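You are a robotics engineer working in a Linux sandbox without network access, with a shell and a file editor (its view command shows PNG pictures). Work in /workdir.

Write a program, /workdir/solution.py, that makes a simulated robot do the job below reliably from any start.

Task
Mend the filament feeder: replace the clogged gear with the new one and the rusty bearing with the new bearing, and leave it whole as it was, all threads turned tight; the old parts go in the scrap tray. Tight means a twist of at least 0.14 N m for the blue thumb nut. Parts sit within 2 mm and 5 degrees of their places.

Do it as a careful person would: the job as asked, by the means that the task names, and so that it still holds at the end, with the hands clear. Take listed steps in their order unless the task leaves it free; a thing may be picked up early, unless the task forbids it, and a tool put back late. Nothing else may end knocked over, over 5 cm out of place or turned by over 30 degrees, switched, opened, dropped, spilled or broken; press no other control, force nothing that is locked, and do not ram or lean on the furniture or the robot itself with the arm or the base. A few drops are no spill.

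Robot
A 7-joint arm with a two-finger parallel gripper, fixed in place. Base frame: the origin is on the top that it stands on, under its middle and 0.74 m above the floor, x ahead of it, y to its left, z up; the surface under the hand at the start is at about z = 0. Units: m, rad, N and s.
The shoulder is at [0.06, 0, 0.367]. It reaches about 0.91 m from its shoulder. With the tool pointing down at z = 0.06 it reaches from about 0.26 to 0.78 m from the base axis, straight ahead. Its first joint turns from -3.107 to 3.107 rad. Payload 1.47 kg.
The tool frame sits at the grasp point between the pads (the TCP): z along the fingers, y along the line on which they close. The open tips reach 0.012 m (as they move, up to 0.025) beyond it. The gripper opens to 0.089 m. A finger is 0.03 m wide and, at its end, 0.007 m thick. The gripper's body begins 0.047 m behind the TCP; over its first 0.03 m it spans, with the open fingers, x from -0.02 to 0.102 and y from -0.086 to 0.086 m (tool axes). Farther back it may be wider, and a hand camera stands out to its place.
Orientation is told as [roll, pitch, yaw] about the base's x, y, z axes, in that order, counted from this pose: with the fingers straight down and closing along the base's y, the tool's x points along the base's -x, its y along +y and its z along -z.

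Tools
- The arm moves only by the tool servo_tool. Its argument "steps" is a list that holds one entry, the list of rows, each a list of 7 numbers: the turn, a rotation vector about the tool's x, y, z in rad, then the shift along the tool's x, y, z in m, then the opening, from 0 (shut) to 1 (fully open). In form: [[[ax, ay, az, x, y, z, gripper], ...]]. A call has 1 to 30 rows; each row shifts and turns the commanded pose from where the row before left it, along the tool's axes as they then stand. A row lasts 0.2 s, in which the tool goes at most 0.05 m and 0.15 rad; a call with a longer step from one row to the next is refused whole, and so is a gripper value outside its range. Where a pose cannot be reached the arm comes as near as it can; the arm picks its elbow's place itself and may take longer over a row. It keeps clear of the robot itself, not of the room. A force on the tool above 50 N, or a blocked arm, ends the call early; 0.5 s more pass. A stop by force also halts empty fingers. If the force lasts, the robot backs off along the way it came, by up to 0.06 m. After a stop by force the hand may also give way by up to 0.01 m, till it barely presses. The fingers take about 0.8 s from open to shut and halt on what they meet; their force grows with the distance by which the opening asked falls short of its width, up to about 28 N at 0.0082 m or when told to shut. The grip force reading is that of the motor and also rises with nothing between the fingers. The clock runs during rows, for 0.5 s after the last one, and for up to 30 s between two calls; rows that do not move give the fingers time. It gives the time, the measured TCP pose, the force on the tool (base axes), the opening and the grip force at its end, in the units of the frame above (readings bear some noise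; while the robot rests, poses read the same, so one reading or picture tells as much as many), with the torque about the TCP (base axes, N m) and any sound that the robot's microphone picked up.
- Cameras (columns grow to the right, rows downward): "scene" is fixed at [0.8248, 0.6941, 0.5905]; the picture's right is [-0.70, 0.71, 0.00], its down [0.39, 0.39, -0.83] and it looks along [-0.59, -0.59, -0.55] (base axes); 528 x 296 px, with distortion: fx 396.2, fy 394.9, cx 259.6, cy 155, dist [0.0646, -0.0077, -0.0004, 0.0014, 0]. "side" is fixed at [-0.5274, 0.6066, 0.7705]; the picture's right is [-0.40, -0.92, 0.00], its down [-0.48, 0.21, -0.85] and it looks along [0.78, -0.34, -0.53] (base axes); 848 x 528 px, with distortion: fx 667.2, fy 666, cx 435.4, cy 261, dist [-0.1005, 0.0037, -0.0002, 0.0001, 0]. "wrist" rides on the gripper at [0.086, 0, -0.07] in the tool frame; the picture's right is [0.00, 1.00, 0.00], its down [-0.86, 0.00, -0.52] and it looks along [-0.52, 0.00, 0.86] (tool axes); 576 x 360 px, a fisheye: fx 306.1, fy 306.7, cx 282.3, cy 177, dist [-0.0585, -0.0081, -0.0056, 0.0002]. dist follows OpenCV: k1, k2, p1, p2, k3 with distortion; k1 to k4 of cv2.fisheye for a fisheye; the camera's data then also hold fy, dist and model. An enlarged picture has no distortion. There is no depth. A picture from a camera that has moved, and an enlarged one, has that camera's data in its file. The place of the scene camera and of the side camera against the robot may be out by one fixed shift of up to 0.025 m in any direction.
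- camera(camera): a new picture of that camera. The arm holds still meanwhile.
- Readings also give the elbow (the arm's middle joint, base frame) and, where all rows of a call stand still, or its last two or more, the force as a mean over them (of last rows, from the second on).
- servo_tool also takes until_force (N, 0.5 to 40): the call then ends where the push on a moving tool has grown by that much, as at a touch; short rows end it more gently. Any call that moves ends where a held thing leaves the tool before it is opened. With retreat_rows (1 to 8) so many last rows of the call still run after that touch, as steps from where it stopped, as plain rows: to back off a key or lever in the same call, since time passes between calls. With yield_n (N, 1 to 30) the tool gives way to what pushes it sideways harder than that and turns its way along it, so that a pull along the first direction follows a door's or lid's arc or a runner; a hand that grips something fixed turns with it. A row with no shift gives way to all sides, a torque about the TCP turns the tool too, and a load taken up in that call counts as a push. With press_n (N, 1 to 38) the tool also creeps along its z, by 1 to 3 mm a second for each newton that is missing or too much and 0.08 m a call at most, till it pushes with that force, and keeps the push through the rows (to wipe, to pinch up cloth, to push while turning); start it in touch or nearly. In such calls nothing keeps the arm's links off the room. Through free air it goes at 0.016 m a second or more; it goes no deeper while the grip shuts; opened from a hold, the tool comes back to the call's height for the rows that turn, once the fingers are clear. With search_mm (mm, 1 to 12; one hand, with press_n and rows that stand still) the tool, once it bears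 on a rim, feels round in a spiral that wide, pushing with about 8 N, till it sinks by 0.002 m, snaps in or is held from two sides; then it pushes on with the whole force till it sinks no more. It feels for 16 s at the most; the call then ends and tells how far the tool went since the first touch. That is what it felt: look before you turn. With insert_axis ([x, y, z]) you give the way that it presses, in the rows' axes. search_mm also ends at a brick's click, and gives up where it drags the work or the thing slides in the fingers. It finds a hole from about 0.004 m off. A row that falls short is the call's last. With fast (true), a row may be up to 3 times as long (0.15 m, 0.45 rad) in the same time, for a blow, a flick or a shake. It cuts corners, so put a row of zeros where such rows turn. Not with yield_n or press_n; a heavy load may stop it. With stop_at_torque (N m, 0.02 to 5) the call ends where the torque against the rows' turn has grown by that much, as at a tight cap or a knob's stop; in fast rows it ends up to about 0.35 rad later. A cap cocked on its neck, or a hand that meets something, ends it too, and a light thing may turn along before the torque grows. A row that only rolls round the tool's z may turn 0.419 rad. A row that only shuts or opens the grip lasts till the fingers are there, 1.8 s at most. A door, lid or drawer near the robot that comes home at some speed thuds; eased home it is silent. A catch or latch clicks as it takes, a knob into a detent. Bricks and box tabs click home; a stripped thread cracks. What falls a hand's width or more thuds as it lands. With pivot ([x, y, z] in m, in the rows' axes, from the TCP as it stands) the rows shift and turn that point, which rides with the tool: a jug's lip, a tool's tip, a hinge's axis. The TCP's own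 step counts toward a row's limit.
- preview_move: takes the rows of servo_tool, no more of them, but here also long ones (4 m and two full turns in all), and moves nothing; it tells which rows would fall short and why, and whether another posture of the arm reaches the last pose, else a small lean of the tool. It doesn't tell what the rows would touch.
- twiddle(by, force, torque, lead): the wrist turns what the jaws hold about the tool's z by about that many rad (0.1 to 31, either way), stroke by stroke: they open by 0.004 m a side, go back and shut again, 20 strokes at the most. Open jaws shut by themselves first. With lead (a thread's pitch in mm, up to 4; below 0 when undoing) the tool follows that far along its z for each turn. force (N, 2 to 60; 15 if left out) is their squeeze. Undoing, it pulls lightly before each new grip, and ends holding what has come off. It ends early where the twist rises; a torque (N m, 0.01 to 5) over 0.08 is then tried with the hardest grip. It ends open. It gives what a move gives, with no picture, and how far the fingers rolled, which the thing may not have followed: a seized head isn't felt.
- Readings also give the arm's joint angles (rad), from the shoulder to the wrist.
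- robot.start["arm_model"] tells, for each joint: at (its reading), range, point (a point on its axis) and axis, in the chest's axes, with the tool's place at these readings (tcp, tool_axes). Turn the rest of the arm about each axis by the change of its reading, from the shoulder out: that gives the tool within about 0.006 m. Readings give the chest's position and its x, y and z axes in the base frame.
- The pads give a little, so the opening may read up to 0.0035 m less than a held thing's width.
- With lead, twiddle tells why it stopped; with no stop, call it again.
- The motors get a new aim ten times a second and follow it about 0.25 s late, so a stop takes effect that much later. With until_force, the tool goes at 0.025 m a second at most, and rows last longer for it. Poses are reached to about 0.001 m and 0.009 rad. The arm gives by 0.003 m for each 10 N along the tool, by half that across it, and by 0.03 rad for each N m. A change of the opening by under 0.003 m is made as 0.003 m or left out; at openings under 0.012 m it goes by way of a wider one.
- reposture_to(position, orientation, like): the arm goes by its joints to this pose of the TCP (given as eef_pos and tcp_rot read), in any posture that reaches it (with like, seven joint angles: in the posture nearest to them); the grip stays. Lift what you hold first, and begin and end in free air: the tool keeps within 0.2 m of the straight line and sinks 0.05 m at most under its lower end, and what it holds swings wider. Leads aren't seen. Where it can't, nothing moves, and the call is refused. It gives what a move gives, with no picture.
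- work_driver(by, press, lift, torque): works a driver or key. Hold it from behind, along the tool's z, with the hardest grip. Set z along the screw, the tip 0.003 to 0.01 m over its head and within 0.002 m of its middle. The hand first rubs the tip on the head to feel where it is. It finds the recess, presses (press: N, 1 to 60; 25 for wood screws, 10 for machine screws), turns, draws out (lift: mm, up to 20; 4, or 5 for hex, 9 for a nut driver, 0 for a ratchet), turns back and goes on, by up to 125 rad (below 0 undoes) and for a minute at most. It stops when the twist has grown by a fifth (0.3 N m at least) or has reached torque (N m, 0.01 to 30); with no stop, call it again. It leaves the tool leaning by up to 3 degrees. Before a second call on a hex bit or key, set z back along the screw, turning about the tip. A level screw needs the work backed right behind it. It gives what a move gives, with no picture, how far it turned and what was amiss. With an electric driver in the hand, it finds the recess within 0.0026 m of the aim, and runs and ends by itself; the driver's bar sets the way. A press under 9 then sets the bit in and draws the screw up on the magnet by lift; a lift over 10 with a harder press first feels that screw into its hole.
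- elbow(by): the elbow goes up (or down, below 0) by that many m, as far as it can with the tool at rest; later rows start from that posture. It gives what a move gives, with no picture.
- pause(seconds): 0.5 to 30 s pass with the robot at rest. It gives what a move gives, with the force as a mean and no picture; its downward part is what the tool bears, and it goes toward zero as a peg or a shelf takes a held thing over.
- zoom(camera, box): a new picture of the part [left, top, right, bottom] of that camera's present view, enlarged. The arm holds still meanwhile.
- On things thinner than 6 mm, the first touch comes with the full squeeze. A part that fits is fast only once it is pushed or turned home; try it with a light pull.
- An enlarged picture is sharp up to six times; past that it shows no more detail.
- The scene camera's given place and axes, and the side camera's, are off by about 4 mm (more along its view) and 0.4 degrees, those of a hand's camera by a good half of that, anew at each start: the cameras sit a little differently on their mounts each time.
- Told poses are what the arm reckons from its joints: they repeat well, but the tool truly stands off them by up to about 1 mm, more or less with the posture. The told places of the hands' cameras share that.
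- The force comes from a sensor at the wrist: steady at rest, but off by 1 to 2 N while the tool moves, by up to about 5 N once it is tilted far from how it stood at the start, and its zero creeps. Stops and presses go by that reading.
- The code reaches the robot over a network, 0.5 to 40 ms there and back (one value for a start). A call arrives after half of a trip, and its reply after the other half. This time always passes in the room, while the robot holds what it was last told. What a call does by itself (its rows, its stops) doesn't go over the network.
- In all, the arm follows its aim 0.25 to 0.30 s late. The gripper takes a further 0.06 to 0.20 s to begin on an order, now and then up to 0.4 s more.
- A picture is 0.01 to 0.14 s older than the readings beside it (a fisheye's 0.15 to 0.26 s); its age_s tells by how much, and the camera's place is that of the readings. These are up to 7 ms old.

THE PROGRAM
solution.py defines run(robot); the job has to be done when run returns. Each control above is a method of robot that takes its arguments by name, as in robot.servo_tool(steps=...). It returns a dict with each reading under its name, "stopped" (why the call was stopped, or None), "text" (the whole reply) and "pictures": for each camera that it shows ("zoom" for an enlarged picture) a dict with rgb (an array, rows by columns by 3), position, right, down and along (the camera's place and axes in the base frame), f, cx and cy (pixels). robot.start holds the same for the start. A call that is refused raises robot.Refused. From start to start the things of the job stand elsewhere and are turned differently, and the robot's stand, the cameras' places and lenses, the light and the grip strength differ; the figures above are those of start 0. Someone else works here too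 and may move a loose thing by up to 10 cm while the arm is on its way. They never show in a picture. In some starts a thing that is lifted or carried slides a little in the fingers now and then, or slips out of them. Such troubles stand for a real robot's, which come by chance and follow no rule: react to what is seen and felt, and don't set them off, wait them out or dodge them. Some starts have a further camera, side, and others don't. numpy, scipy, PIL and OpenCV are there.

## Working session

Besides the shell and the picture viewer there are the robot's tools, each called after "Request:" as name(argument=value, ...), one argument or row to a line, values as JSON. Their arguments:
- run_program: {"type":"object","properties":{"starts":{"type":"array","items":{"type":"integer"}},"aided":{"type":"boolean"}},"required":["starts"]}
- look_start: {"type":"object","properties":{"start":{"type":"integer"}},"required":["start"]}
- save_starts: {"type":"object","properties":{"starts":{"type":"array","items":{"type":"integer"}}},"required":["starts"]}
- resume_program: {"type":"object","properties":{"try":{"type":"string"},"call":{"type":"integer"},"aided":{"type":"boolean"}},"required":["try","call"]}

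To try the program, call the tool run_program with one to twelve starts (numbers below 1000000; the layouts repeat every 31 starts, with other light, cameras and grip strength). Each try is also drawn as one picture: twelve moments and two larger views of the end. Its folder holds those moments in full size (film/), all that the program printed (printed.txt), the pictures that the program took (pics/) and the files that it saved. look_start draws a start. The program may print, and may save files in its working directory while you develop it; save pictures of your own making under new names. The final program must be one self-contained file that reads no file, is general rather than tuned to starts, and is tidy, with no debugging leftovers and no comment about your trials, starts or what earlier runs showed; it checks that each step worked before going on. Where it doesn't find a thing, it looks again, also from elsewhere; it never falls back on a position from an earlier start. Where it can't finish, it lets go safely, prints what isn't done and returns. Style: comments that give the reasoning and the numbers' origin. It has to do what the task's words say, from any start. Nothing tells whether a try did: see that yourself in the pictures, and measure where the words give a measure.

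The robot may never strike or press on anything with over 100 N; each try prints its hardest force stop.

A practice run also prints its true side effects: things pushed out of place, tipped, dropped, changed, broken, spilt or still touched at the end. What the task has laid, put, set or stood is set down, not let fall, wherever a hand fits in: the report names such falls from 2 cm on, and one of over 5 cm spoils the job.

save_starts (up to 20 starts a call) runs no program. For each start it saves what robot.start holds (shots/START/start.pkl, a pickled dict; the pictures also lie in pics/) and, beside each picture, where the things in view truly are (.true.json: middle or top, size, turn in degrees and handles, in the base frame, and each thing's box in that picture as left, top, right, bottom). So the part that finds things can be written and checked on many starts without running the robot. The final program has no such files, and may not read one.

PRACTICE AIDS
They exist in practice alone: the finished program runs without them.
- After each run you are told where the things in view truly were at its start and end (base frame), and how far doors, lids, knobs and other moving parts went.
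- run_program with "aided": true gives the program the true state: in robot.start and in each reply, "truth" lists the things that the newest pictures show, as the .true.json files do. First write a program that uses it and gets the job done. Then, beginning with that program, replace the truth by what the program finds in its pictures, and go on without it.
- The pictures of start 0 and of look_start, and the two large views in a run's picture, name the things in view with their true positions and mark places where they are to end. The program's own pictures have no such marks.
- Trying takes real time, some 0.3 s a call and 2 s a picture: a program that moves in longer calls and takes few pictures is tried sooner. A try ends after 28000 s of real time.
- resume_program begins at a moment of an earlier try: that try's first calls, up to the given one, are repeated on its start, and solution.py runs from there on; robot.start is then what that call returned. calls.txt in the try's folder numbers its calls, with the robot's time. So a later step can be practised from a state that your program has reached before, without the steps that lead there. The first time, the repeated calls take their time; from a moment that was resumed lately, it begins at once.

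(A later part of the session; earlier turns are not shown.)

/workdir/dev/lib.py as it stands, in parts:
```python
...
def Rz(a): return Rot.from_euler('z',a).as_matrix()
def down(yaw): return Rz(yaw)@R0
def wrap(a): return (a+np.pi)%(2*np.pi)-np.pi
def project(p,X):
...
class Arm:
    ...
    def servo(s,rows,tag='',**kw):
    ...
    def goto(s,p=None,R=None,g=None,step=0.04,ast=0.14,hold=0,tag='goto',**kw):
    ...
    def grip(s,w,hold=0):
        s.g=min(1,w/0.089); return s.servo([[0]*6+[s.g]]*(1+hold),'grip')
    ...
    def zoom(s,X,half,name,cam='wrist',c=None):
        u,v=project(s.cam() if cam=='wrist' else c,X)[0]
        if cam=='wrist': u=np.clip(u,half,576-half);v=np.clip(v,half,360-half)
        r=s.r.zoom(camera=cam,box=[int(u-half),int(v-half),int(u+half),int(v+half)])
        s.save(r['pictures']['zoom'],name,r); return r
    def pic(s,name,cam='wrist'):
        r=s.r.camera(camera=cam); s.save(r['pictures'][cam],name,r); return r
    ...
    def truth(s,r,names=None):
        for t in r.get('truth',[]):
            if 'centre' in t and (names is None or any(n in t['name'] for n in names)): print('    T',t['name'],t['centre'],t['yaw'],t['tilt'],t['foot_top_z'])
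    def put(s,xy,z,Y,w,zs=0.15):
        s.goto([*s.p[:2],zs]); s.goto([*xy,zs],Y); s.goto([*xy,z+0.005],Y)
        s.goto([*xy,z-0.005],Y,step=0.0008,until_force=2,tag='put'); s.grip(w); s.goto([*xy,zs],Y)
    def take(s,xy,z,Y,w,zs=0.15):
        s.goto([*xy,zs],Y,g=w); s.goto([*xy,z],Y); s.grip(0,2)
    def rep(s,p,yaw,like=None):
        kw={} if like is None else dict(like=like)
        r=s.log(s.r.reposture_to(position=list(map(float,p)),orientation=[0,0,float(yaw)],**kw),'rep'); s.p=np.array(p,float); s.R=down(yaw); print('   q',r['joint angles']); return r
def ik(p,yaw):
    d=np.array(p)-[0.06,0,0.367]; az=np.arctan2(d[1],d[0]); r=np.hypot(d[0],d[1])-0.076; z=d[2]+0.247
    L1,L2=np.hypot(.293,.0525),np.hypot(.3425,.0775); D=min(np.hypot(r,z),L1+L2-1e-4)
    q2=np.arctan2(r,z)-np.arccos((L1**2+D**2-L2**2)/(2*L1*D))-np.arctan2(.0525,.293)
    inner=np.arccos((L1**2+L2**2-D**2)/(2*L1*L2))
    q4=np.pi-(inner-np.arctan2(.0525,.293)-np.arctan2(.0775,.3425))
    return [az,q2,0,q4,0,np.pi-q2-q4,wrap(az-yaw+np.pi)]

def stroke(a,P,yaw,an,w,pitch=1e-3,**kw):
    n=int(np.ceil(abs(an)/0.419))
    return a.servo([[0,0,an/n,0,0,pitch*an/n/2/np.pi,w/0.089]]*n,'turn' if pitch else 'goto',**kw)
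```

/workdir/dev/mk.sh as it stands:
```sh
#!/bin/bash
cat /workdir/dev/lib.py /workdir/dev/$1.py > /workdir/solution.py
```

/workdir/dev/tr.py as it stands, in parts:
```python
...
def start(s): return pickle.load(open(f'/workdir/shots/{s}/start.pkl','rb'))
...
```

Request:
resume_program(
  try="010_start0",
  call=110,
  aided=true,
)

```text
start 0: the program ran to its end; ended at 580 s after 54 calls; force stops 0; side effects: feeder nut is still touched; picture: runs/013_start0/film.png
truly, at the start (base frame, m): new gear middle [0.405, 0.263, 0.008], turned 177.0 degrees; new bearing middle [0.455, 0.369, 0.006], turned -163.0 degrees; feeder cover middle [0.38, 0.175, 0.072], turned 180.0 degrees; blue thumb nut middle [0.425, 0.175, 0.082], turned 180.0 degrees; blue thumb nut middle [0.335, 0.175, 0.082], turned 180.0 degrees; red hand knob middle [0.38, 0.175, 0.085], turned 180.0 degrees; feeder scrap top [0.265, 0.128, 0.004], turned -60.0 degrees; leaflet middle [0.393, -0.111, 0.133], turned -168.0 degrees; scrap tray middle [0.265, 0.128, 0.014], turned -60.0 degrees; spares block middle [0.58, 0.215, 0.006], turned 180.0 degrees
truly, at the end (base frame, m): new gear middle [0.38, 0.175, 0.057], turned 168.0 degrees; new bearing middle [0.36, 0.175, 0.057], turned 17.0 degrees; feeder cover middle [0.379, 0.175, 0.072], turned -180.0 degrees; blue thumb nut middle [0.425, 0.175, 0.109], turned -2.0 degrees; blue thumb nut middle [0.499, 0.2, 0.007], turned 173.0 degrees; red hand knob middle [0.5, 0.1, 0.007], turned -172.0 degrees; clogged gear middle [0.26, 0.146, 0.012], turned 180.0 degrees; rusty bearing middle [0.282, 0.118, 0.01], turned -177.0 degrees; feeder scrap top [0.265, 0.128, 0.004], turned -60.0 degrees; spares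 block middle [0.58, 0.215, 0.006], turned 180.0 degrees; scrap tray middle [0.265, 0.128, 0.014], turned -60.0 degrees; leaflet middle [0.393, -0.111, 0.133], turned -168.0 degrees
t t=515.5 p=[0.3598,0.1748,0.0965] F=[-0.3,-0.6,-0.9] M=[0.11,-0.05,0.02] o=0.0105 STOP:stopped in row 5: the force on the tool changed by
b0.095 t=516.6 p=[0.3593,0.175,0.0965] F=[0.6,-1.9,3.0] M=[0.06,-0.07,0.02] o=0.0105 
b0.093 t=517.8 p=[0.3593,0.1751,0.0964] F=[-0.9,-3.1,8.5] M=[0.01,-0.01,0.02] o=0.0105 
b0.091 t=518.8 p=[0.3593,0.1752,0.0964] F=[-2.7,-3.9,14.0] M=[-0.04,0.02,0.02] o=0.0109 
b0.089 t=520.0 p=[0.3592,0.1754,0.0945] F=[-3.4,-4.3,15.1] M=[-0.04,0.03,0.02] o=0.0109 
b0.087 t=521.1 p=[0.3591,0.1755,0.0941] F=[-4.7,-5.0,19.5] M=[-0.09,0.06,0.03] o=0.0113 
b0.085 t=522.1 p=[0.3593,0.1755,0.0938] F=[-7.0,-4.5,23.6] M=[-0.06,0.16,0.01] o=0.0113 
b0.083 t=523.3 p=[0.3592,0.1757,0.0919] F=[-6.1,-6.0,24.0] M=[-0.11,0.13,0.02] o=0.0117 
b0.081 t=524.5 p=[0.3592,0.1757,0.0898] F=[-5.9,-5.7,23.9] M=[-0.09,0.1,0.01] o=0.0113 
b0.079 t=525.5 p=[0.3592,0.1755,0.0875] F=[-5.6,-5.8,23.8] M=[-0.07,0.11,0.02] o=0.0113 
    T new gear [0.38, 0.175, 0.057] 168.0 0 [0.049, 0.064]
    T new bearing [0.36, 0.175, 0.057] 17.0 0 [0.051, 0.062]
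grip t=532.0 p=[0.3683,0.2419,0.0289] F=[-0.2,-0.7,-1.4] M=[0.1,-0.09,0.01] o=0.0359 
grip t=536.1 p=[0.3684,0.2799,0.0296] F=[-0.5,-0.7,-1.2] M=[0.12,-0.08,0.02] o=0.0503 
grip t=538.7 p=[0.3681,0.2799,0.0257] F=[-0.4,-0.7,-1.2] M=[0.11,-0.07,0.02] o=0.0359 
    T feeder cover [0.379, 0.174, 0.108] -180.0 0 [0.104, 0.113]
c0.002 t=545.4 p=[0.3806,0.1775,0.1138] F=[-0.6,-0.7,-0.9] M=[0.12,-0.11,0.01] o=0.0359 STOP:stopped in row 10: the force on the tool changed b
c0.001 t=550.3 p=[0.3802,0.1757,0.108] F=[-0.2,-0.6,-1.3] M=[0.09,-0.07,0.03] o=0.0359 
c-0.002 t=554.9 p=[0.3808,0.1735,0.1139] F=[-0.4,-0.4,-1.2] M=[0.13,-0.06,0.02] o=0.0359 STOP:stopped in row 10: the force on the tool changed b
c-0.001 t=559.8 p=[0.3802,0.1744,0.1079] F=[-0.1,-0.5,-1.6] M=[0.09,-0.07,0.02] o=0.0359 
seat t=568.3 p=[0.3811,0.1752,0.0926] F=[-1.6,-1.1,2.8] M=[0.09,-0.22,-0.01] o=0.0359 
seat t=569.6 p=[0.381,0.1752,0.0927] F=[-0.5,-0.6,-0.8] M=[0.1,-0.11,0.02] o=0.0359 STOP:stopped in row 4: the force on the tool changed by
grip t=571.0 p=[0.3802,0.1746,0.0927] F=[-0.4,-0.5,-1.4] M=[0.08,-0.06,0.02] o=0.0515 
grip t=577.3 p=[0.4989,0.1505,0.0274] F=[-0.2,-0.3,-1.3] M=[0.09,-0.03,0.02] o=0.0218 
    T feeder cover [0.379, 0.175, 0.072] -180.0 0 [0.067, 0.076]
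    T blue thumb nut [0.425, 0.175, 0.109] -2.0 0 [0.102, 0.115]
    T blue thumb nut [0.499, 0.2, 0.007] 173.0 0 [0.0, 0.013]
    T red hand knob [0.5, 0.1, 0.007] -172.0 0 [0.0, 0.014]
```

```bash
cd /workdir; tail -2 runs/013_start0/calls.txt; cat > dev/e10.py <<'E'
def run(robot):
    a=Arm(robot)
    Y=down(np.pi)
    P=[0.425,0.175,0.13]
    a.rep(P,np.pi,ik(P,np.pi))
    stroke(a,P,0,-2.5,0,0)
    a.goto([*P[:2],0.119],step=0.02)
    a.goto([*P[:2],0.100],step=0.001,until_force=5,tag='n')
    for i in range(14):
        r=stroke(a,P,0,4.18,0,stop_at_torque=0.1)
        a.p[:2]=P[:2];a.R=down(r['tcp_rot'][2])
        if i in(0,1) or r['stopped']: a.truth(a.zoom([0.425,0.175,0.09],60,f'n{i}'),['nut'])
        if r['stopped']: print(r['stopped'],r['tcp_rot']);break
        a.servo([[0]*6+[0.03/0.089]],'goto');stroke(a,P,0,-4.18,0.03,0);a.servo([[0]*7],'goto')
    a.servo([[0]*6+[0.03/0.089]],'open');a.g=0.03/0.089;a.goto([*P[:2],0.103],Y,tag='z');a.grip(0)
    for i in range(10):
        r=stroke(a,P,0,0.04,0);print(r['tcp_rot'][2])
        if abs(r['moment'][2])>0.3:break
    a.grip(0.04);a.goto([*P[:2],0.13])
    a.truth(a.zoom([0.425,0.175,0.09],60,f'nz'),['nut'])
E
dev/mk.sh e10
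```

```text
163 580.3 s servo_tool
164 580.3 s zoom
```

Request:
resume_program(
  try="013_start0",
  call=164,
  aided=true,
)

```text
start 0: the program ran to its end; ended at 664 s after 53 calls; force stops 0; side effects: none; picture: runs/014_start0/film.png
truly, at the start (base frame, m): new gear middle [0.405, 0.263, 0.008], turned 177.0 degrees; new bearing middle [0.455, 0.369, 0.006], turned -163.0 degrees; feeder cover middle [0.38, 0.175, 0.072], turned 180.0 degrees; blue thumb nut middle [0.425, 0.175, 0.082], turned 180.0 degrees; blue thumb nut middle [0.335, 0.175, 0.082], turned 180.0 degrees; red hand knob middle [0.38, 0.175, 0.085], turned 180.0 degrees; feeder scrap top [0.265, 0.128, 0.004], turned -60.0 degrees; leaflet middle [0.393, -0.111, 0.133], turned -168.0 degrees; scrap tray middle [0.265, 0.128, 0.014], turned -60.0 degrees; spares block middle [0.58, 0.215, 0.006], turned 180.0 degrees
truly, at the end (base frame, m): new gear middle [0.38, 0.175, 0.057], turned 168.0 degrees; new bearing middle [0.36, 0.175, 0.057], turned 17.0 degrees; feeder cover middle [0.379, 0.175, 0.072], turned 179.0 degrees; blue thumb nut middle [0.425, 0.175, 0.083], turned 150.0 degrees; blue thumb nut middle [0.499, 0.2, 0.007], turned 173.0 degrees; red hand knob middle [0.5, 0.1, 0.007], turned -172.0 degrees; clogged gear middle [0.26, 0.146, 0.012], turned 180.0 degrees; rusty bearing middle [0.282, 0.118, 0.01], turned -177.0 degrees; feeder scrap top [0.265, 0.128, 0.004], turned -60.0 degrees; spares block middle [0.58, 0.215, 0.006], turned 180.0 degrees; scrap tray middle [0.265, 0.128, 0.014], turned -60.0 degrees; leaflet middle [0.393, -0.111, 0.133], turned -168.0 degrees
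0.469, 0.443]
n t=586.7 p=[0.425,0.175,0.1094] F=[-0.2,-0.8,-0.9] M=[0.1,0.02,0.03] o=0.0218 STOP:stopped in row 12: the force on the tool changed b
turn t=590.1 p=[0.4249,0.1748,0.1088] F=[-0.7,-0.3,-1.4] M=[0.12,-0.03,0.05] o=0.0218 
    T blue thumb nut [0.425, 0.175, 0.088] -98.0 0 [0.081, 0.094]
    T blue thumb nut [0.499, 0.2, 0.007] 173.0 0 [0.0, 0.013]
turn t=598.2 p=[0.4249,0.1754,0.1082] F=[-2.1,-0.8,1.4] M=[0.12,-0.01,0.05] o=0.0218 
    T blue thumb nut [0.425, 0.175, 0.087] 22.0 0 [0.081, 0.094]
    T blue thumb nut [0.499, 0.2, 0.007] 173.0 0 [0.0, 0.013]
turn t=606.5 p=[0.4246,0.1752,0.1071] F=[-0.7,-0.4,-1.5] M=[0.12,-0.1,0.01] o=0.0218 
turn t=614.2 p=[0.4247,0.1752,0.1058] F=[-0.9,-0.9,-1.5] M=[0.08,-0.07,0.05] o=0.0218 
turn t=621.9 p=[0.4249,0.1752,0.1049] F=[-0.7,0.2,-1.4] M=[0.22,0.14,0.01] o=0.0218 
turn t=630.0 p=[0.4246,0.1753,0.1032] F=[-1.0,-0.5,-1.3] M=[0.08,-0.05,0.01] o=0.0218 
turn t=637.3 p=[0.4249,0.1751,0.1028] F=[-0.1,0.0,-1.5] M=[0.19,0.11,0.0] o=0.0218 
turn t=644.6 p=[0.4249,0.1756,0.1021] F=[-0.8,-0.4,-1.6] M=[0.2,0.11,0.04] o=0.0218 
turn t=652.7 p=[0.4248,0.1746,0.1012] F=[-1.3,-0.6,-1.6] M=[0.05,-0.1,-0.01] o=0.0218 STOP:stopped in row 10: the torque grew by the amount a
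    T blue thumb nut [0.425, 0.175, 0.083] 157.0 0 [0.076, 0.089]
    T blue thumb nut [0.499, 0.2, 0.007] 173.0 0 [0.0, 0.013]
stopped in row 10: the torque grew by the amount asked; the commanded pose is now the measured one [0.0, 0.0, 1.642]
open t=653.7 p=[0.4248,0.1747,0.1011] F=[-0.6,-0.7,-1.5] M=[0.11,-0.09,0.02] o=0.0296 
z t=656.6 p=[0.4249,0.1754,0.1032] F=[-0.5,-0.7,-1.7] M=[0.12,-0.06,0.02] o=0.0296 
grip t=657.8 p=[0.4249,0.1752,0.1032] F=[-0.6,-1.4,-1.3] M=[0.01,-0.12,0.0] o=0.0215 
turn t=658.5 p=[0.4249,0.1752,0.1032] F=[-0.1,-0.8,-1.5] M=[0.17,-0.07,0.22] o=0.0215 
3.112
turn t=659.3 p=[0.425,0.1752,0.1032] F=[-0.9,-1.3,-0.6] M=[-0.02,-0.13,0.18] o=0.0215 
3.073
turn t=660.1 p=[0.4251,0.1752,0.1032] F=[-0.5,-1.0,-0.9] M=[0.21,-0.04,0.23] o=0.0218 
3.035
turn t=660.9 p=[0.4251,0.1752,0.1032] F=[-0.4,-1.1,-1.2] M=[0.1,-0.05,0.3] o=0.0218 
2.995
turn t=661.6 p=[0.4251,0.1752,0.1032] F=[0.0,-1.0,-1.5] M=[0.2,-0.07,0.29] o=0.0218 
2.958
turn t=662.4 p=[0.425,0.1751,0.1032] F=[-0.4,-0.8,-1.2] M=[0.06,0.0,0.31] o=0.0218 
2.915
grip t=663.6 p=[0.425,0.1751,0.1032] F=[-0.5,-0.8,-1.5] M=[0.12,-0.07,0.03] o=0.0398 
    T blue thumb nut [0.425, 0.175, 0.083] 150.0 0 [0.076, 0.089]
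    T blue thumb nut [0.499, 0.2, 0.007] 173.0 0 [0.0, 0.013]
```

```bash
cd /workdir; tail -1 runs/014_start0/calls.txt; cat > dev/e11.py <<'E'
def run(robot):
    a=Arm(robot)
    Y=down(np.pi)
    P=[0.425,0.175,0.13]
    a.rep(P,np.pi,ik(P,np.pi))
    a.goto([*P[:2],0.1025]);a.grip(0)
    o=[]
    for i in range(14):
        r=robot.servo_tool(steps=[[[0,0,-0.02,0,0,0,0]]]);o.append(r['moment'][2])
    print(o);a.last=r;a.R=down(r['tcp_rot'][2])
    a.grip(0.03);a.goto(R=Y)
    a.truth(a.zoom([0.425,0.175,0.09],60,f'nz'),['nut'])
    stroke(a,P,0,1.7,0.03,0);a.grip(0)
    for i in range(12):
        r=stroke(a,P,0,-4.18,0)
        if i>6:
            p=a.p.copy();r=a.goto(p+[0,0,0.004],step=0.001,until_force=4,tag='pull')
            if not r['stopped']:break
        a.servo([[0]*6+[0.03/0.089]]+[[0,0,0.418,0,0,0,0.03/0.089]]*10+[[0]*6+[0.03/0.089]]+[[0]*7],'goto')
    a.goto([*P[:2],0.13],step=0.003);a.goto(R=Y)
    a.put([0.5,0.15],0.027,Y,0.035)
    a.take([0.5,0.1],0.027,Y,0.045)
    a.goto([0.5,0.1,0.13]);a.goto([0.38,0.175,0.13]);a.truth(a.zoom([0.38,0.175,0.1],60,f'k'),['knob'])
    a.goto([0.38,0.175,0.118]);a.goto([0.38,0.175,0.1],step=0.001,until_force=4,tag='k')
    for z in np.arange(a.p[2]-0.001,0.098,-0.001): a.goto([0.38,0.175,z],Y,step=0.001,tag=f'k{z:.3f}')
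    a.goto([0.38,0.175,a.last['eef_pos'][2]]);a.grip(0.045);a.goto([0.38,0.175,0.13]);a.truth(a.zoom([0.38,0.175,0.09],60,f'k1'),['knob'])
    a.grip(0.011);a.goto([0.38,0.175,0.105],step=0.001,until_force=30,tag='push')
    a.goto([0.38,0.175,0.14]);a.truth(a.zoom([0.38,0.175,0.09],60,f'k2'),['knob'])
E
dev/mk.sh e11
```

```text
217 664.4 s zoom
```

Request:
resume_program(
  try="014_start0",
  call=217,
  aided=true,
)

```text
start 0: the program ran to its end; ended at 789 s after 74 calls; force stops 0; side effects: none; picture: runs/015_start0/film.png
truly, at the start (base frame, m): new gear middle [0.405, 0.263, 0.008], turned 177.0 degrees; new bearing middle [0.455, 0.369, 0.006], turned -163.0 degrees; feeder cover middle [0.38, 0.175, 0.072], turned 180.0 degrees; blue thumb nut middle [0.425, 0.175, 0.082], turned 180.0 degrees; blue thumb nut middle [0.335, 0.175, 0.082], turned 180.0 degrees; red hand knob middle [0.38, 0.175, 0.085], turned 180.0 degrees; feeder scrap top [0.265, 0.128, 0.004], turned -60.0 degrees; leaflet middle [0.393, -0.111, 0.133], turned -168.0 degrees; scrap tray middle [0.265, 0.128, 0.014], turned -60.0 degrees; spares block middle [0.58, 0.215, 0.006], turned 180.0 degrees
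truly, at the end (base frame, m): feeder cover middle [0.379, 0.175, 0.072], turned 179.0 degrees; blue thumb nut middle [0.501, 0.15, 0.007], turned 18.0 degrees; blue thumb nut middle [0.499, 0.2, 0.007], turned 173.0 degrees; red hand knob middle [0.38, 0.175, 0.085], turned -172.0 degrees; clogged gear middle [0.26, 0.146, 0.012], turned 180.0 degrees; rusty bearing middle [0.282, 0.118, 0.01], turned -177.0 degrees; feeder scrap top [0.265, 0.128, 0.004], turned -60.0 degrees; scrap tray middle [0.265, 0.128, 0.014], turned -60.0 degrees; spares block middle [0.58, 0.215, 0.006], turned 180.0 degrees; leaflet middle [0.393, -0.111, 0.133], turned -168.0 degrees
 M=[0.07,-0.13,0.05] o=0.0218 
turn t=700.8 p=[0.425,0.1749,0.1058] F=[0.8,-0.8,-1.5] M=[0.12,-0.1,0.04] o=0.0218 
turn t=708.5 p=[0.425,0.1748,0.107] F=[-2.1,-0.9,1.9] M=[0.13,-0.06,0.01] o=0.0218 
turn t=715.3 p=[0.4248,0.1752,0.107] F=[-2.0,1.4,-1.4] M=[0.17,-0.13,0.01] o=0.0218 
turn t=722.0 p=[0.4252,0.175,0.1084] F=[-1.3,-1.8,-0.5] M=[0.05,-0.04,0.03] o=0.0218 
turn t=729.5 p=[0.4251,0.1751,0.1087] F=[0.9,0.0,-4.3] M=[0.11,-0.07,0.04] o=0.0218 
turn t=737.2 p=[0.425,0.1749,0.1111] F=[-0.7,-1.5,-1.2] M=[0.13,-0.06,0.0] o=0.0218 
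pull t=738.7 p=[0.425,0.175,0.1111] F=[-0.8,-1.1,-1.3] M=[0.15,-0.06,0.03] o=0.0218 STOP:stopped in row 5: the force on the tool changed by
turn t=745.4 p=[0.4254,0.1751,0.1124] F=[-1.0,-0.8,-1.4] M=[0.12,-0.02,0.02] o=0.0218 
pull t=747.0 p=[0.4257,0.1746,0.116] F=[-0.5,-0.8,-1.5] M=[0.13,-0.06,0.02] o=0.0218 
put t=757.7 p=[0.5006,0.15,0.0293] F=[-0.4,-0.9,-0.7] M=[0.11,-0.04,0.01] o=0.0218 STOP:stopped in row 7: the force on the tool changed by
grip t=758.9 p=[0.5006,0.15,0.0293] F=[-0.4,-0.7,-1.1] M=[0.12,-0.05,0.01] o=0.0347 
grip t=764.2 p=[0.5005,0.1005,0.027] F=[-0.4,-0.6,-1.1] M=[0.11,-0.04,0.01] o=0.0277 
    T red hand knob [0.38, 0.174, 0.11] -172.0 0 [0.103, 0.117]
k t=771.1 p=[0.3805,0.1747,0.1064] F=[-0.1,-0.5,-0.9] M=[0.11,-0.02,0.01] o=0.0277 STOP:stopped in row 15: the force on the tool changed b
k0.105 t=772.1 p=[0.3807,0.1748,0.1064] F=[-0.6,-0.8,1.5] M=[0.09,0.0,0.0] o=0.0277 
k0.104 t=773.1 p=[0.3809,0.1748,0.1063] F=[-0.6,-0.3,3.5] M=[0.1,0.01,0.0] o=0.0277 
k0.103 t=774.1 p=[0.3809,0.1748,0.1063] F=[-1.9,-0.7,6.2] M=[0.08,0.03,0.0] o=0.0277 
k0.102 t=775.0 p=[0.381,0.1748,0.1063] F=[-2.9,-1.2,9.0] M=[0.09,0.06,0.01] o=0.0277 
k0.101 t=776.0 p=[0.381,0.175,0.1062] F=[-3.8,-1.6,11.6] M=[0.07,0.09,0.01] o=0.0277 
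k0.100 t=777.0 p=[0.381,0.175,0.1062] F=[-4.8,-2.3,14.6] M=[0.04,0.12,0.0] o=0.0277 
k0.099 t=778.0 p=[0.381,0.175,0.1062] F=[-5.8,-2.8,17.2] M=[0.02,0.15,0.0] o=0.0277 
k0.098 t=778.9 p=[0.381,0.175,0.1061] F=[-6.8,-3.4,19.9] M=[0.02,0.13,0.02] o=0.0277 
grip t=780.9 p=[0.3802,0.1744,0.106] F=[-0.3,-0.5,-1.1] M=[0.09,-0.03,0.0] o=0.0449 
    T red hand knob [0.38, 0.175, 0.086] -172.0 0 [0.079, 0.093]
grip t=782.9 p=[0.3797,0.175,0.13] F=[-0.3,-0.6,-1.3] M=[0.11,-0.04,0.01] o=0.0109 
push t=788.4 p=[0.3807,0.1748,0.1171] F=[-0.3,-0.9,-0.3] M=[0.12,0.0,0.01] o=0.0109 heard=snap STOP:stopped in row 25: the force on the tool changed b
    T red hand knob [0.38, 0.175, 0.085] -172.0 0 [0.078, 0.092]
```

```bash
cd /workdir; head -6 $(ls -d runs/* | tail -1)/printed.txt | cut -c1-130
```

```text
rep t=665.4 p=[0.4253,0.1754,0.1298] F=[-0.7,-0.8,-1.4] M=[0.13,-0.09,0.03] o=0.0398 
   q [0.457, 0.18, -0.009, 2.487, 0.002, 0.475, 0.442]
grip t=667.7 p=[0.4251,0.1751,0.1022] F=[-0.7,-2.5,-1.3] M=[0.3,-0.11,0.01] o=0.0218 
[-0.21, -0.16, -0.18, -0.13, -0.17, -0.1, -0.15, -0.09, -0.04, -0.06, -0.06, -0.02, 0.03, -0.01]
grip t=679.5 p=[0.4251,0.1752,0.1021] F=[-0.4,-0.7,-1.4] M=[0.1,-0.05,0.03] o=0.0296 
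    T blue thumb nut [0.425, 0.175, 0.083] 164.0 0 [0.076, 0.089]
```

```bash
cd /workdir
cat > dev/c1.py <<'E'
def pose_for(X,camz,tilt,ang):
    d=np.array(X[:2])-[0.06,0];az=np.arctan2(d[1],d[0]);r=np.hypot(*d)
    R=Rz(az)@Rot.from_euler('y',-tilt).as_matrix()@down(np.pi)
    rc=r+(camz-X[2])*np.tan(ang-tilt)
    p=np.array([0.06+rc*np.cos(az),rc*np.sin(az),camz])-R@[0.086,0,-0.07]
    return p,R
def clampr(p,lo,hi):
    d=p[:2]-[0.06,0];r=np.hypot(*d);p=p.copy();p[:2]=[0.06,0]+d*np.clip(r,lo,hi)/r;return p
def run(robot):
    a=Arm(robot)
    T={}
    def upd(r):
        for t in r.get('truth',[]): T[t['name']]=t
    upd(robot.start)
    F=np.array(T['red hand knob']['centre']);fy=np.radians(T['feeder cover']['yaw'])
    az=np.arctan2(F[1],F[0]-0.06)
    a.goto([*a.p[:2],0.38])
    p,R=pose_for(F,0.45,0,0.3);a.rep(p,wrap(az+np.pi),ik(p,az+np.pi))
    ax=np.array([np.cos(fy),np.sin(fy),0])
    if ax@[np.cos(az),np.sin(az),0]<0: ax=-ax;fy+=np.pi
    for i,s in enumerate([0,0.2,-0.15]):
        X=F+s*ax;X[2]=0;p,R=pose_for(clampr(X,0.22,0.7),0.42,0.25,0.33);a.goto(p,R,hold=2);upd(a.pic(f'o{i}'))
    a.goto([*F[:2],0.2],down(fy+np.pi),hold=2);a.zoom(F,100,'f0')
    for i,t in enumerate([0,-1.3,-2.5,1.3,2.5]):
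        if i==0: a.goto([*F[:2],0.13],hold=2);t0=0
        else: stroke(a,0,0,t-t0,0.089,0);a.goto(hold=1);t0=t
        a.zoom(F+0.005*a.R[:,0],140,f'f{i+1}')
    stroke(a,0,0,-t0,0.089,0)
    a.goto(g=0.012,hold=4);a.goto([*F[:2],0.11],step=0.001,until_force=3,tag='touch');a.goto([*F[:2],0.16],g=0.089)
    for n,k in [('new gear','g'),('new bearing','b')]:
        X=np.array(T[n]['centre']);r=np.hypot(X[0]-0.06,X[1])
        for i,ang in enumerate([0.2,0.5]):
            p,R=pose_for(X,0.215+0.03*(r>0.66),0.35*(r>0.66),ang);a.goto(clampr(p,0.22,0.8),R,hold=2);a.zoom(X,55,f'{k}{i}')
        a.goto([*F[:2],0.16],down(fy+np.pi))
E
dev/mk.sh c1
```

```text
(no output)
```

Request:
run_program(
  starts=[0,5,11,12,24,30],
  aided=true,
)

```text
start 0: the program ran to its end; ended at 45 s after 38 calls; force stops 0; side effects: none; picture: runs/016_start0/film.png
truly, at the start (base frame, m): new gear middle [0.405, 0.263, 0.008], turned 177.0 degrees; new bearing middle [0.455, 0.369, 0.006], turned -163.0 degrees; feeder cover middle [0.38, 0.175, 0.072], turned 180.0 degrees; blue thumb nut middle [0.425, 0.175, 0.082], turned 180.0 degrees; blue thumb nut middle [0.335, 0.175, 0.082], turned 180.0 degrees; red hand knob middle [0.38, 0.175, 0.085], turned 180.0 degrees; feeder scrap top [0.265, 0.128, 0.004], turned -60.0 degrees; leaflet middle [0.393, -0.111, 0.133], turned -168.0 degrees; scrap tray middle [0.265, 0.128, 0.014], turned -60.0 degrees; spares block middle [0.58, 0.215, 0.006], turned 180.0 degrees
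truly, at the end (base frame, m): new gear middle [0.405, 0.263, 0.008], turned 177.0 degrees; new bearing middle [0.455, 0.369, 0.006], turned -163.0 degrees; feeder cover middle [0.38, 0.175, 0.072], turned 180.0 degrees; blue thumb nut middle [0.425, 0.175, 0.082], turned 180.0 degrees; blue thumb nut middle [0.335, 0.175, 0.082], turned 180.0 degrees; red hand knob middle [0.38, 0.175, 0.085], turned 180.0 degrees; feeder scrap top [0.265, 0.128, 0.004], turned -60.0 degrees; scrap tray middle [0.265, 0.128, 0.014], turned -60.0 degrees; spares block middle [0.58, 0.215, 0.006], turned 180.0 degrees; leaflet middle [0.393, -0.111, 0.133], turned -168.0 degrees
rep t=4.3 p=[0.4035,0.1875,0.3798] F=[0.0,0.1,0.2] M=[-0.01,0.0,0.0] o=0.0889 
   q [0.529, -0.29, -0.026, 2.187, -0.007, 1.248, 0.007]
touch t=32.5 p=[0.3797,0.1753,0.1171] F=[0.0,0.1,0.7] M=[-0.02,0.02,0.03] o=0.0125 STOP:stopped in row 16: the force on the tool changed b

start 5: the program ran to its end; ended at 45 s after 38 calls; force stops 0; side effects: none; picture: runs/016_start5/film.png
truly, at the start (base frame, m): new gear middle [0.671, 0.469, 0.008], turned -14.0 degrees; new bearing middle [0.538, 0.376, 0.006], turned -19.0 degrees; feeder cover middle [0.43, 0.275, 0.072], turned 180.0 degrees; blue thumb nut middle [0.475, 0.275, 0.082], turned 180.0 degrees; blue thumb nut middle [0.385, 0.275, 0.082], turned 180.0 degrees; red hand knob middle [0.43, 0.275, 0.085], turned 180.0 degrees; clogged gear middle [0.43, 0.275, 0.057], turned 180.0 degrees; rusty bearing middle [0.41, 0.275, 0.057], turned 180.0 degrees; feeder scrap top [0.304, 0.332, 0.004], turned -91.0 degrees; leaflet middle [0.387, -0.045, 0.133], turned 175.0 degrees
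truly, at the end (base frame, m): new gear middle [0.671, 0.469, 0.008], turned -14.0 degrees; new bearing middle [0.538, 0.376, 0.006], turned -19.0 degrees; feeder cover middle [0.43, 0.275, 0.072], turned 180.0 degrees; blue thumb nut middle [0.475, 0.275, 0.082], turned 180.0 degrees; blue thumb nut middle [0.385, 0.275, 0.082], turned 180.0 degrees; red hand knob middle [0.43, 0.275, 0.085], turned 180.0 degrees; feeder scrap top [0.304, 0.332, 0.004], turned -91.0 degrees; scrap tray middle [0.304, 0.332, 0.014], turned -91.0 degrees; spares block middle [0.63, 0.315, 0.006], turned 180.0 degrees; leaflet middle [0.387, -0.045, 0.133], turned 175.0 degrees
rep t=4.4 p=[0.4515,0.2916,0.38] F=[-0.1,0.1,0.1] M=[0.0,-0.01,0.0] o=0.0888 
   q [0.449, 0.031, 0.194, 1.854, -0.005, 1.253, 0.002]
goto t=11.1 p=[0.2663,0.2512,0.3284] F=[-0.4,0.3,0.1] M=[-0.03,-0.05,-0.03] o=0.0888 the forearm leant on something,up to 108 N= hardest press of base,trunk or arm so far=103 N stops so far=1 STOP:stopped in row 11: the arm was blocked (forearm on
touch t=32.9 p=[0.4308,0.2728,0.1171] F=[-0.2,-0.4,0.4] M=[0.03,0.02,0.0] o=0.0119 hardest press of base,trunk or arm so far=103 N stops so far=1 STOP:stopped in row 14: the force on the tool changed b

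start 11: the program ran to its end; ended at 41 s after 38 calls; force stops 0; side effects: none; picture: runs/016_start11/film.png
truly, at the start (base frame, m): new gear middle [0.301, 0.2, 0.008], turned 174.0 degrees; new bearing middle [0.414, 0.145, 0.009], turned -132.0 degrees; feeder cover middle [0.35, 0.103, 0.072], turned 45.0 degrees; blue thumb nut middle [0.318, 0.071, 0.082], turned 45.0 degrees; blue thumb nut middle [0.382, 0.134, 0.082], turned 45.0 degrees; red hand knob middle [0.35, 0.103, 0.085], turned 45.0 degrees; feeder scrap top [0.491, 0.286, 0.004], turned 45.0 degrees; scrap tray middle [0.491, 0.286, 0.014], turned 45.0 degrees; spares block middle [0.237, -0.067, 0.006], turned 45.0 degrees; leaflet middle [0.225, 0.412, 0.133], turned 35.0 degrees
truly, at the end (base frame, m): new gear middle [0.301, 0.2, 0.008], turned 174.0 degrees; new bearing middle [0.414, 0.145, 0.009], turned -132.0 degrees; feeder cover middle [0.35, 0.103, 0.072], turned 45.0 degrees; blue thumb nut middle [0.318, 0.071, 0.082], turned 45.0 degrees; blue thumb nut middle [0.382, 0.134, 0.082], turned 45.0 degrees; red hand knob middle [0.35, 0.103, 0.085], turned 45.0 degrees; feeder scrap top [0.491, 0.286, 0.004], turned 45.0 degrees; spares block middle [0.237, -0.067, 0.006], turned 45.0 degrees; scrap tray middle [0.491, 0.286, 0.014], turned 45.0 degrees; leaflet middle [0.225, 0.412, 0.133], turned 35.0 degrees
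rep t=4.2 p=[0.3757,0.1118,0.3796] F=[-0.1,0.0,0.2] M=[0.0,-0.01,0.0] o=0.0887 
   q [0.337, -0.487, 0.005, 2.349, 0.0, 1.283, 0.003]
touch t=31.1 p=[0.3501,0.1035,0.1174] F=[0.2,-0.1,0.6] M=[0.01,0.04,0.0] o=0.0125 STOP:stopped in row 16: the force on the tool changed b

start 12: the program ran to its end; ended at 43 s after 38 calls; force stops 0; side effects: none; picture: runs/016_start12/film.png
truly, at the start (base frame, m): new gear middle [0.31, -0.057, 0.008], turned 124.0 degrees; new bearing middle [0.341, -0.16, 0.01], turned -92.0 degrees; feeder cover middle [0.392, -0.216, 0.072], turned 135.0 degrees; blue thumb nut middle [0.424, -0.247, 0.082], turned 135.0 degrees; blue thumb nut middle [0.361, -0.184, 0.082], turned 135.0 degrees; red hand knob middle [0.392, -0.216, 0.085], turned 135.0 degrees; feeder scrap top [0.209, -0.074, 0.004], turned 135.0 degrees; leaflet middle [0.227, -0.401, 0.133], turned 128.0 degrees; spares block middle [0.562, -0.329, 0.006], turned 135.0 degrees; scrap tray middle [0.209, -0.074, 0.014], turned 135.0 degrees
truly, at the end (base frame, m): new gear middle [0.31, -0.057, 0.008], turned 124.0 degrees; new bearing middle [0.341, -0.16, 0.01], turned -92.0 degrees; feeder cover middle [0.392, -0.216, 0.072], turned 135.0 degrees; blue thumb nut middle [0.424, -0.247, 0.082], turned 135.0 degrees; blue thumb nut middle [0.361, -0.184, 0.082], turned 135.0 degrees; red hand knob middle [0.392, -0.216, 0.085], turned 135.0 degrees; feeder scrap top [0.209, -0.074, 0.004], turned 135.0 degrees; leaflet middle [0.227, -0.401, 0.133], turned 128.0 degrees; spares block middle [0.562, -0.329, 0.006], turned 135.0 degrees; scrap tray middle [0.209, -0.074, 0.014], turned 135.0 degrees
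rep t=4.5 p=[0.4147,-0.2306,0.3793] F=[-0.3,0.0,0.6] M=[0.0,-0.05,0.0] o=0.0888 
   q [-0.621, -0.182, 0.042, 2.084, 0.003, 1.241, -0.009]
touch t=33.0 p=[0.3922,-0.2158,0.1173] F=[-0.5,0.2,1.1] M=[0.0,-0.08,0.0] o=0.012 STOP:stopped in row 15: the force on the tool changed b

start 24: the program ran to its end; ended at 43 s after 38 calls; force stops 0; side effects: none; picture: runs/016_start24/film.png
truly, at the start (base frame, m): new gear middle [0.131, -0.433, 0.008], turned -107.0 degrees; new bearing middle [0.218, -0.362, 0.012], turned -174.0 degrees; feeder cover middle [0.225, -0.43, 0.072], turned 90.0 degrees; blue thumb nut middle [0.225, -0.475, 0.082], turned 90.0 degrees; blue thumb nut middle [0.225, -0.385, 0.082], turned 90.0 degrees; red hand knob middle [0.225, -0.43, 0.085], turned 90.0 degrees; feeder scrap top [0.195, -0.2, 0.004], turned 90.0 degrees; scrap tray middle [0.195, -0.2, 0.014], turned 90.0 degrees; pleated filter middle [0.25, 0.04, 0.025], turned 92.0 degrees; filter grille middle [0.335, 0.06, 0.025], turned 93.0 degrees; leaflet middle [-0.055, -0.505, 0.133], turned 89.0 degrees
truly, at the end (base frame, m): new gear middle [0.131, -0.433, 0.008], turned -107.0 degrees; new bearing middle [0.218, -0.362, 0.012], turned -174.0 degrees; feeder cover middle [0.225, -0.43, 0.072], turned 90.0 degrees; blue thumb nut middle [0.225, -0.475, 0.082], turned 90.0 degrees; blue thumb nut middle [0.225, -0.385, 0.082], turned 90.0 degrees; red hand knob middle [0.225, -0.43, 0.085], turned 90.0 degrees; feeder scrap top [0.195, -0.2, 0.004], turned 90.0 degrees; spares block middle [0.265, -0.63, 0.006], turned 90.0 degrees; scrap tray middle [0.195, -0.2, 0.014], turned 90.0 degrees; leaflet middle [-0.055, -0.505, 0.133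], turned 89.0 degrees
rep t=4.4 p=[0.2342,-0.4559,0.3799] F=[0.1,0.0,0.1] M=[0.0,0.01,0.0] o=0.0888 
   q [-1.119, 0.035, -0.087, 1.847, 0.005, 1.262, 0.0]
touch t=32.7 p=[0.2251,-0.4303,0.1175] F=[-0.3,-0.2,0.6] M=[0.02,-0.04,0.0] o=0.0116 STOP:stopped in row 15: the force on the tool changed b

start 30: the program ran to its end; ended at 44 s after 38 calls; force stops 0; side effects: none; picture: runs/016_start30/film.png
truly, at the start (base frame, m): new gear middle [0.381, 0.245, 0.008], turned 170.0 degrees; new bearing middle [0.446, 0.136, 0.01], turned 16.0 degrees; feeder cover middle [0.43, 0.175, 0.072], turned 180.0 degrees; blue thumb nut middle [0.475, 0.175, 0.082], turned 180.0 degrees; blue thumb nut middle [0.385, 0.175, 0.082], turned 180.0 degrees; red hand knob middle [0.43, 0.175, 0.085], turned 180.0 degrees; rusty bearing middle [0.41, 0.175, 0.057], turned 180.0 degrees; feeder scrap top [0.34, 0.088, 0.004], turned 123.0 degrees; leaflet middle [0.372, -0.144, 0.133], turned -174.0 degrees; scrap tray middle [0.34, 0.088, 0.014], turned 123.0 degrees
truly, at the end (base frame, m): new gear middle [0.381, 0.245, 0.008], turned 170.0 degrees; new bearing middle [0.446, 0.136, 0.01], turned 16.0 degrees; feeder cover middle [0.43, 0.175, 0.072], turned 180.0 degrees; blue thumb nut middle [0.475, 0.175, 0.082], turned 180.0 degrees; blue thumb nut middle [0.385, 0.175, 0.082], turned 180.0 degrees; red hand knob middle [0.43, 0.175, 0.085], turned 180.0 degrees; feeder scrap top [0.34, 0.088, 0.004], turned 123.0 degrees; scrap tray middle [0.34, 0.088, 0.014], turned 123.0 degrees; spares block middle [0.63, 0.215, 0.006], turned 180.0 degrees; leaflet middle [0.372, -0.144, 0.133], turned -174.0 degrees
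rep t=4.7 p=[0.4543,0.1867,0.3795] F=[-0.1,-0.1,-0.1] M=[0.02,-0.01,0.0] o=0.0889 
   q [0.361, -0.138, 0.075, 2.039, 0.01, 1.243, -0.007]
touch t=33.0 p=[0.4302,0.1753,0.1171] F=[-0.1,-0.1,0.6] M=[-0.02,0.01,0.01] o=0.012 STOP:stopped in row 15: the force on the tool changed b
```

```bash
cd /workdir; ls runs; ls $(ls -d runs/* | tail -1)/pics | head -12 | tr '\n' ' '; df -h . | tail -1
```

```text
003_start0
004_start0
005_start0
006_start0
007_start0
008_start0
009_start0
010_start0
011_start0
012_start0
013_start0
014_start0
015_start0
016_start0
016_start11
016_start12
016_start24
016_start30
016_start5
000_scene.json 000_scene.png 000_side.json 000_side.png 000_wrist.json 000_wrist.png 005_wrist.json 005_wrist.png 007_wrist.json 007_wrist.png 010_wrist.json 010_wrist.png /dev/vda        252G  1.8G   80G   3% /
```

```bash
cd /workdir; cat > dev/ov2.py <<'E'
import sys,pickle;sys.path.insert(0,'/workdir/dev')
from lib import *
import tr
ims=[]
for s,c in [(0,'side'),(5,'side'),(13,'side'),(1,'side'),(7,'side'),(9,'wrist')]:
    p=tr.start(s)['pictures'][c];k=700/p['rgb'].shape[1];im=cv2.resize(p['rgb'][...,::-1].copy(),(700,436))
    def pl(X,col): cv2.polylines(im,[(project(p,np.array(X))*k).round().astype(np.int32)],True,col,1)
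    for z in (0.07,0.1): pl([[-.14,-.12,z],[.14,-.12,z],[.14,.2,z],[-.14,.2,z]],(0,255,0))
    t=np.linspace(0,6.28,20)
    for z in (0.1,0.3,0.5): pl(np.c_[-0.06+0.03*np.cos(t),0.14+0.03*np.sin(t),z+0*t],(0,0,255))
    ims.append(im)
cv2.imwrite('v/a.png',np.vstack([np.hstack(ims[i:i+2]) for i in (0,2,4)]))
E
python3 dev/ov2.py
```

```text
(no output)
```

View /workdir/v/a.png

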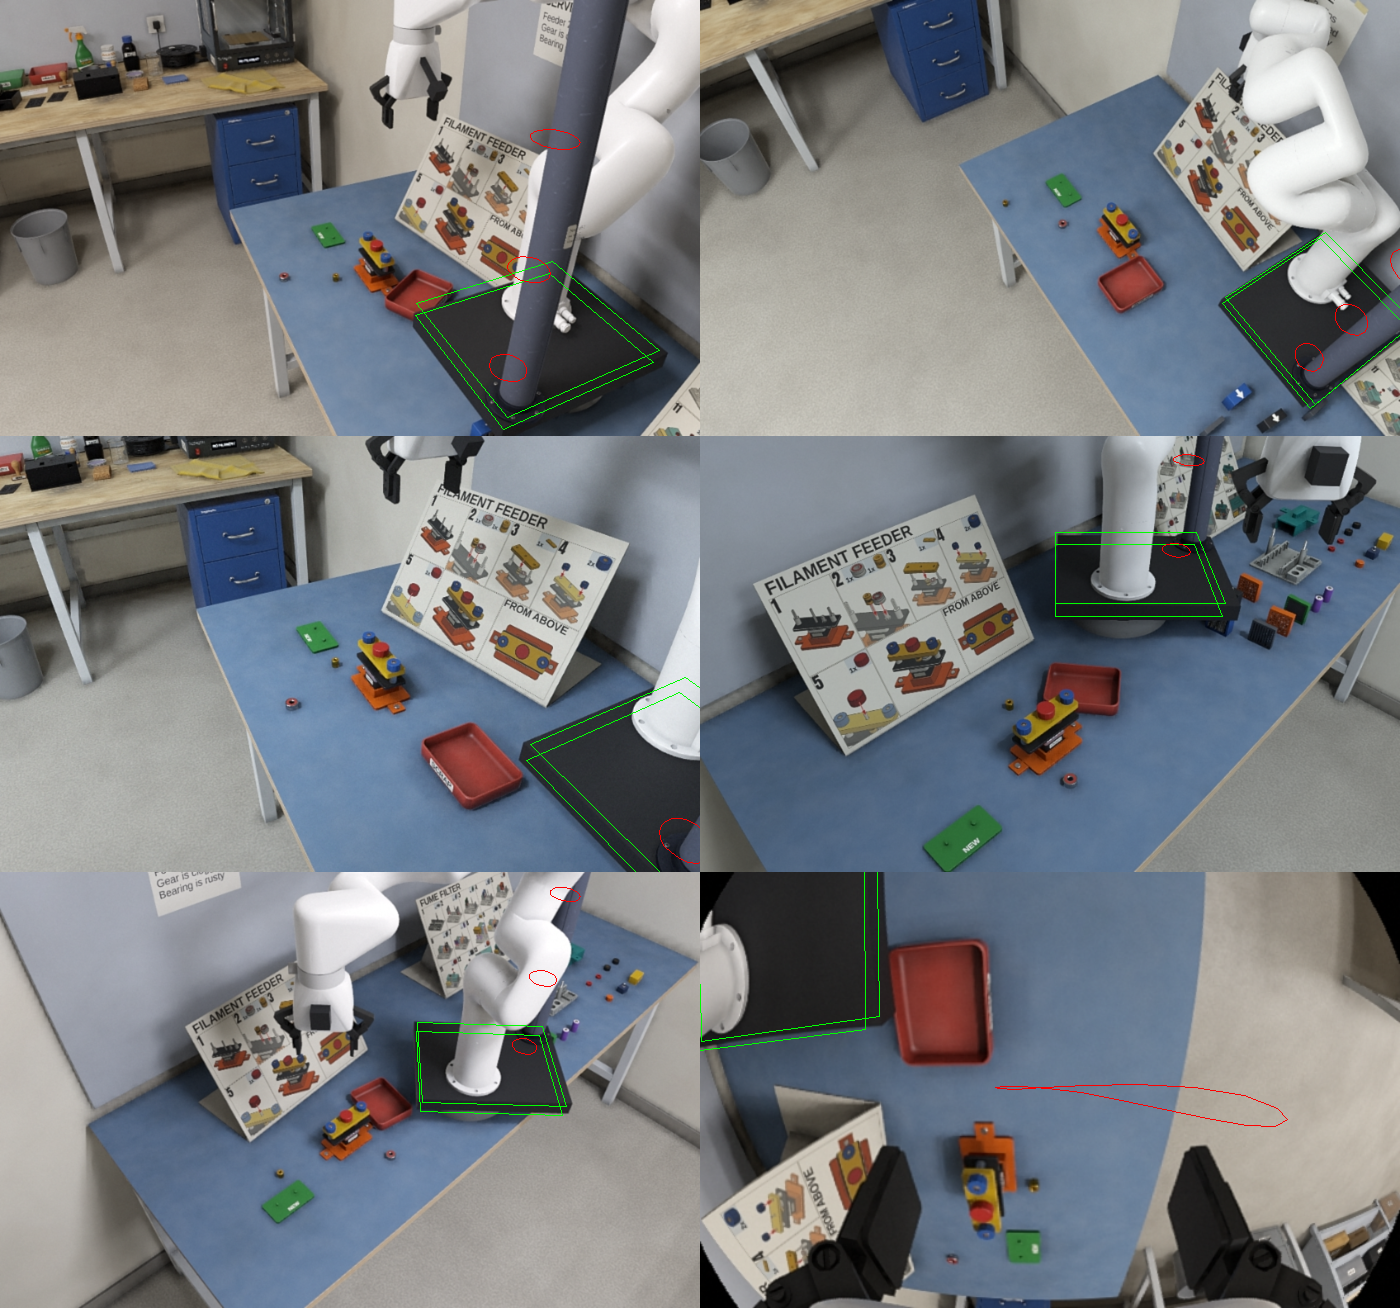

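```bash
cd /workdir
python3 - <<'E'
s=open('dev/c1.py').read()
s=s.replace("""    for i,s in enumerate([0,0.2,-0.15]):
        X=F+s*ax;X[2]=0;p,R=pose_for(clampr(X,0.22,0.7),0.42,0.25,0.33);a.goto(p,R,hold=2);upd(a.pic(f'o{i}'))""","""    for i,(r,t) in enumerate([(0.62,0.25),(0.40,0)]):
        R=Rz(az)@Rot.from_euler('y',-t).as_matrix()@down(np.pi)
        a.goto([0.06+r*np.cos(az),r*np.sin(az),0.35],R,hold=2);upd(a.pic(f'o{i}'))""")
s=s.replace("p,R=pose_for(F,0.45,0,0.3);","p,R=pose_for(F,0.45,0,0.3);p=clampr(p,0.42,0.55);").replace("clampr(p,0.22,0.8)","clampr(p,0.25,0.8)").replace("a.goto([*a.p[:2],0.38])","a.goto([*a.p[:2],max(a.p[2],0.35)])")
open('dev/c1.py','w').write(s)
E
dev/mk.sh c1
```

```text
(no output)
```

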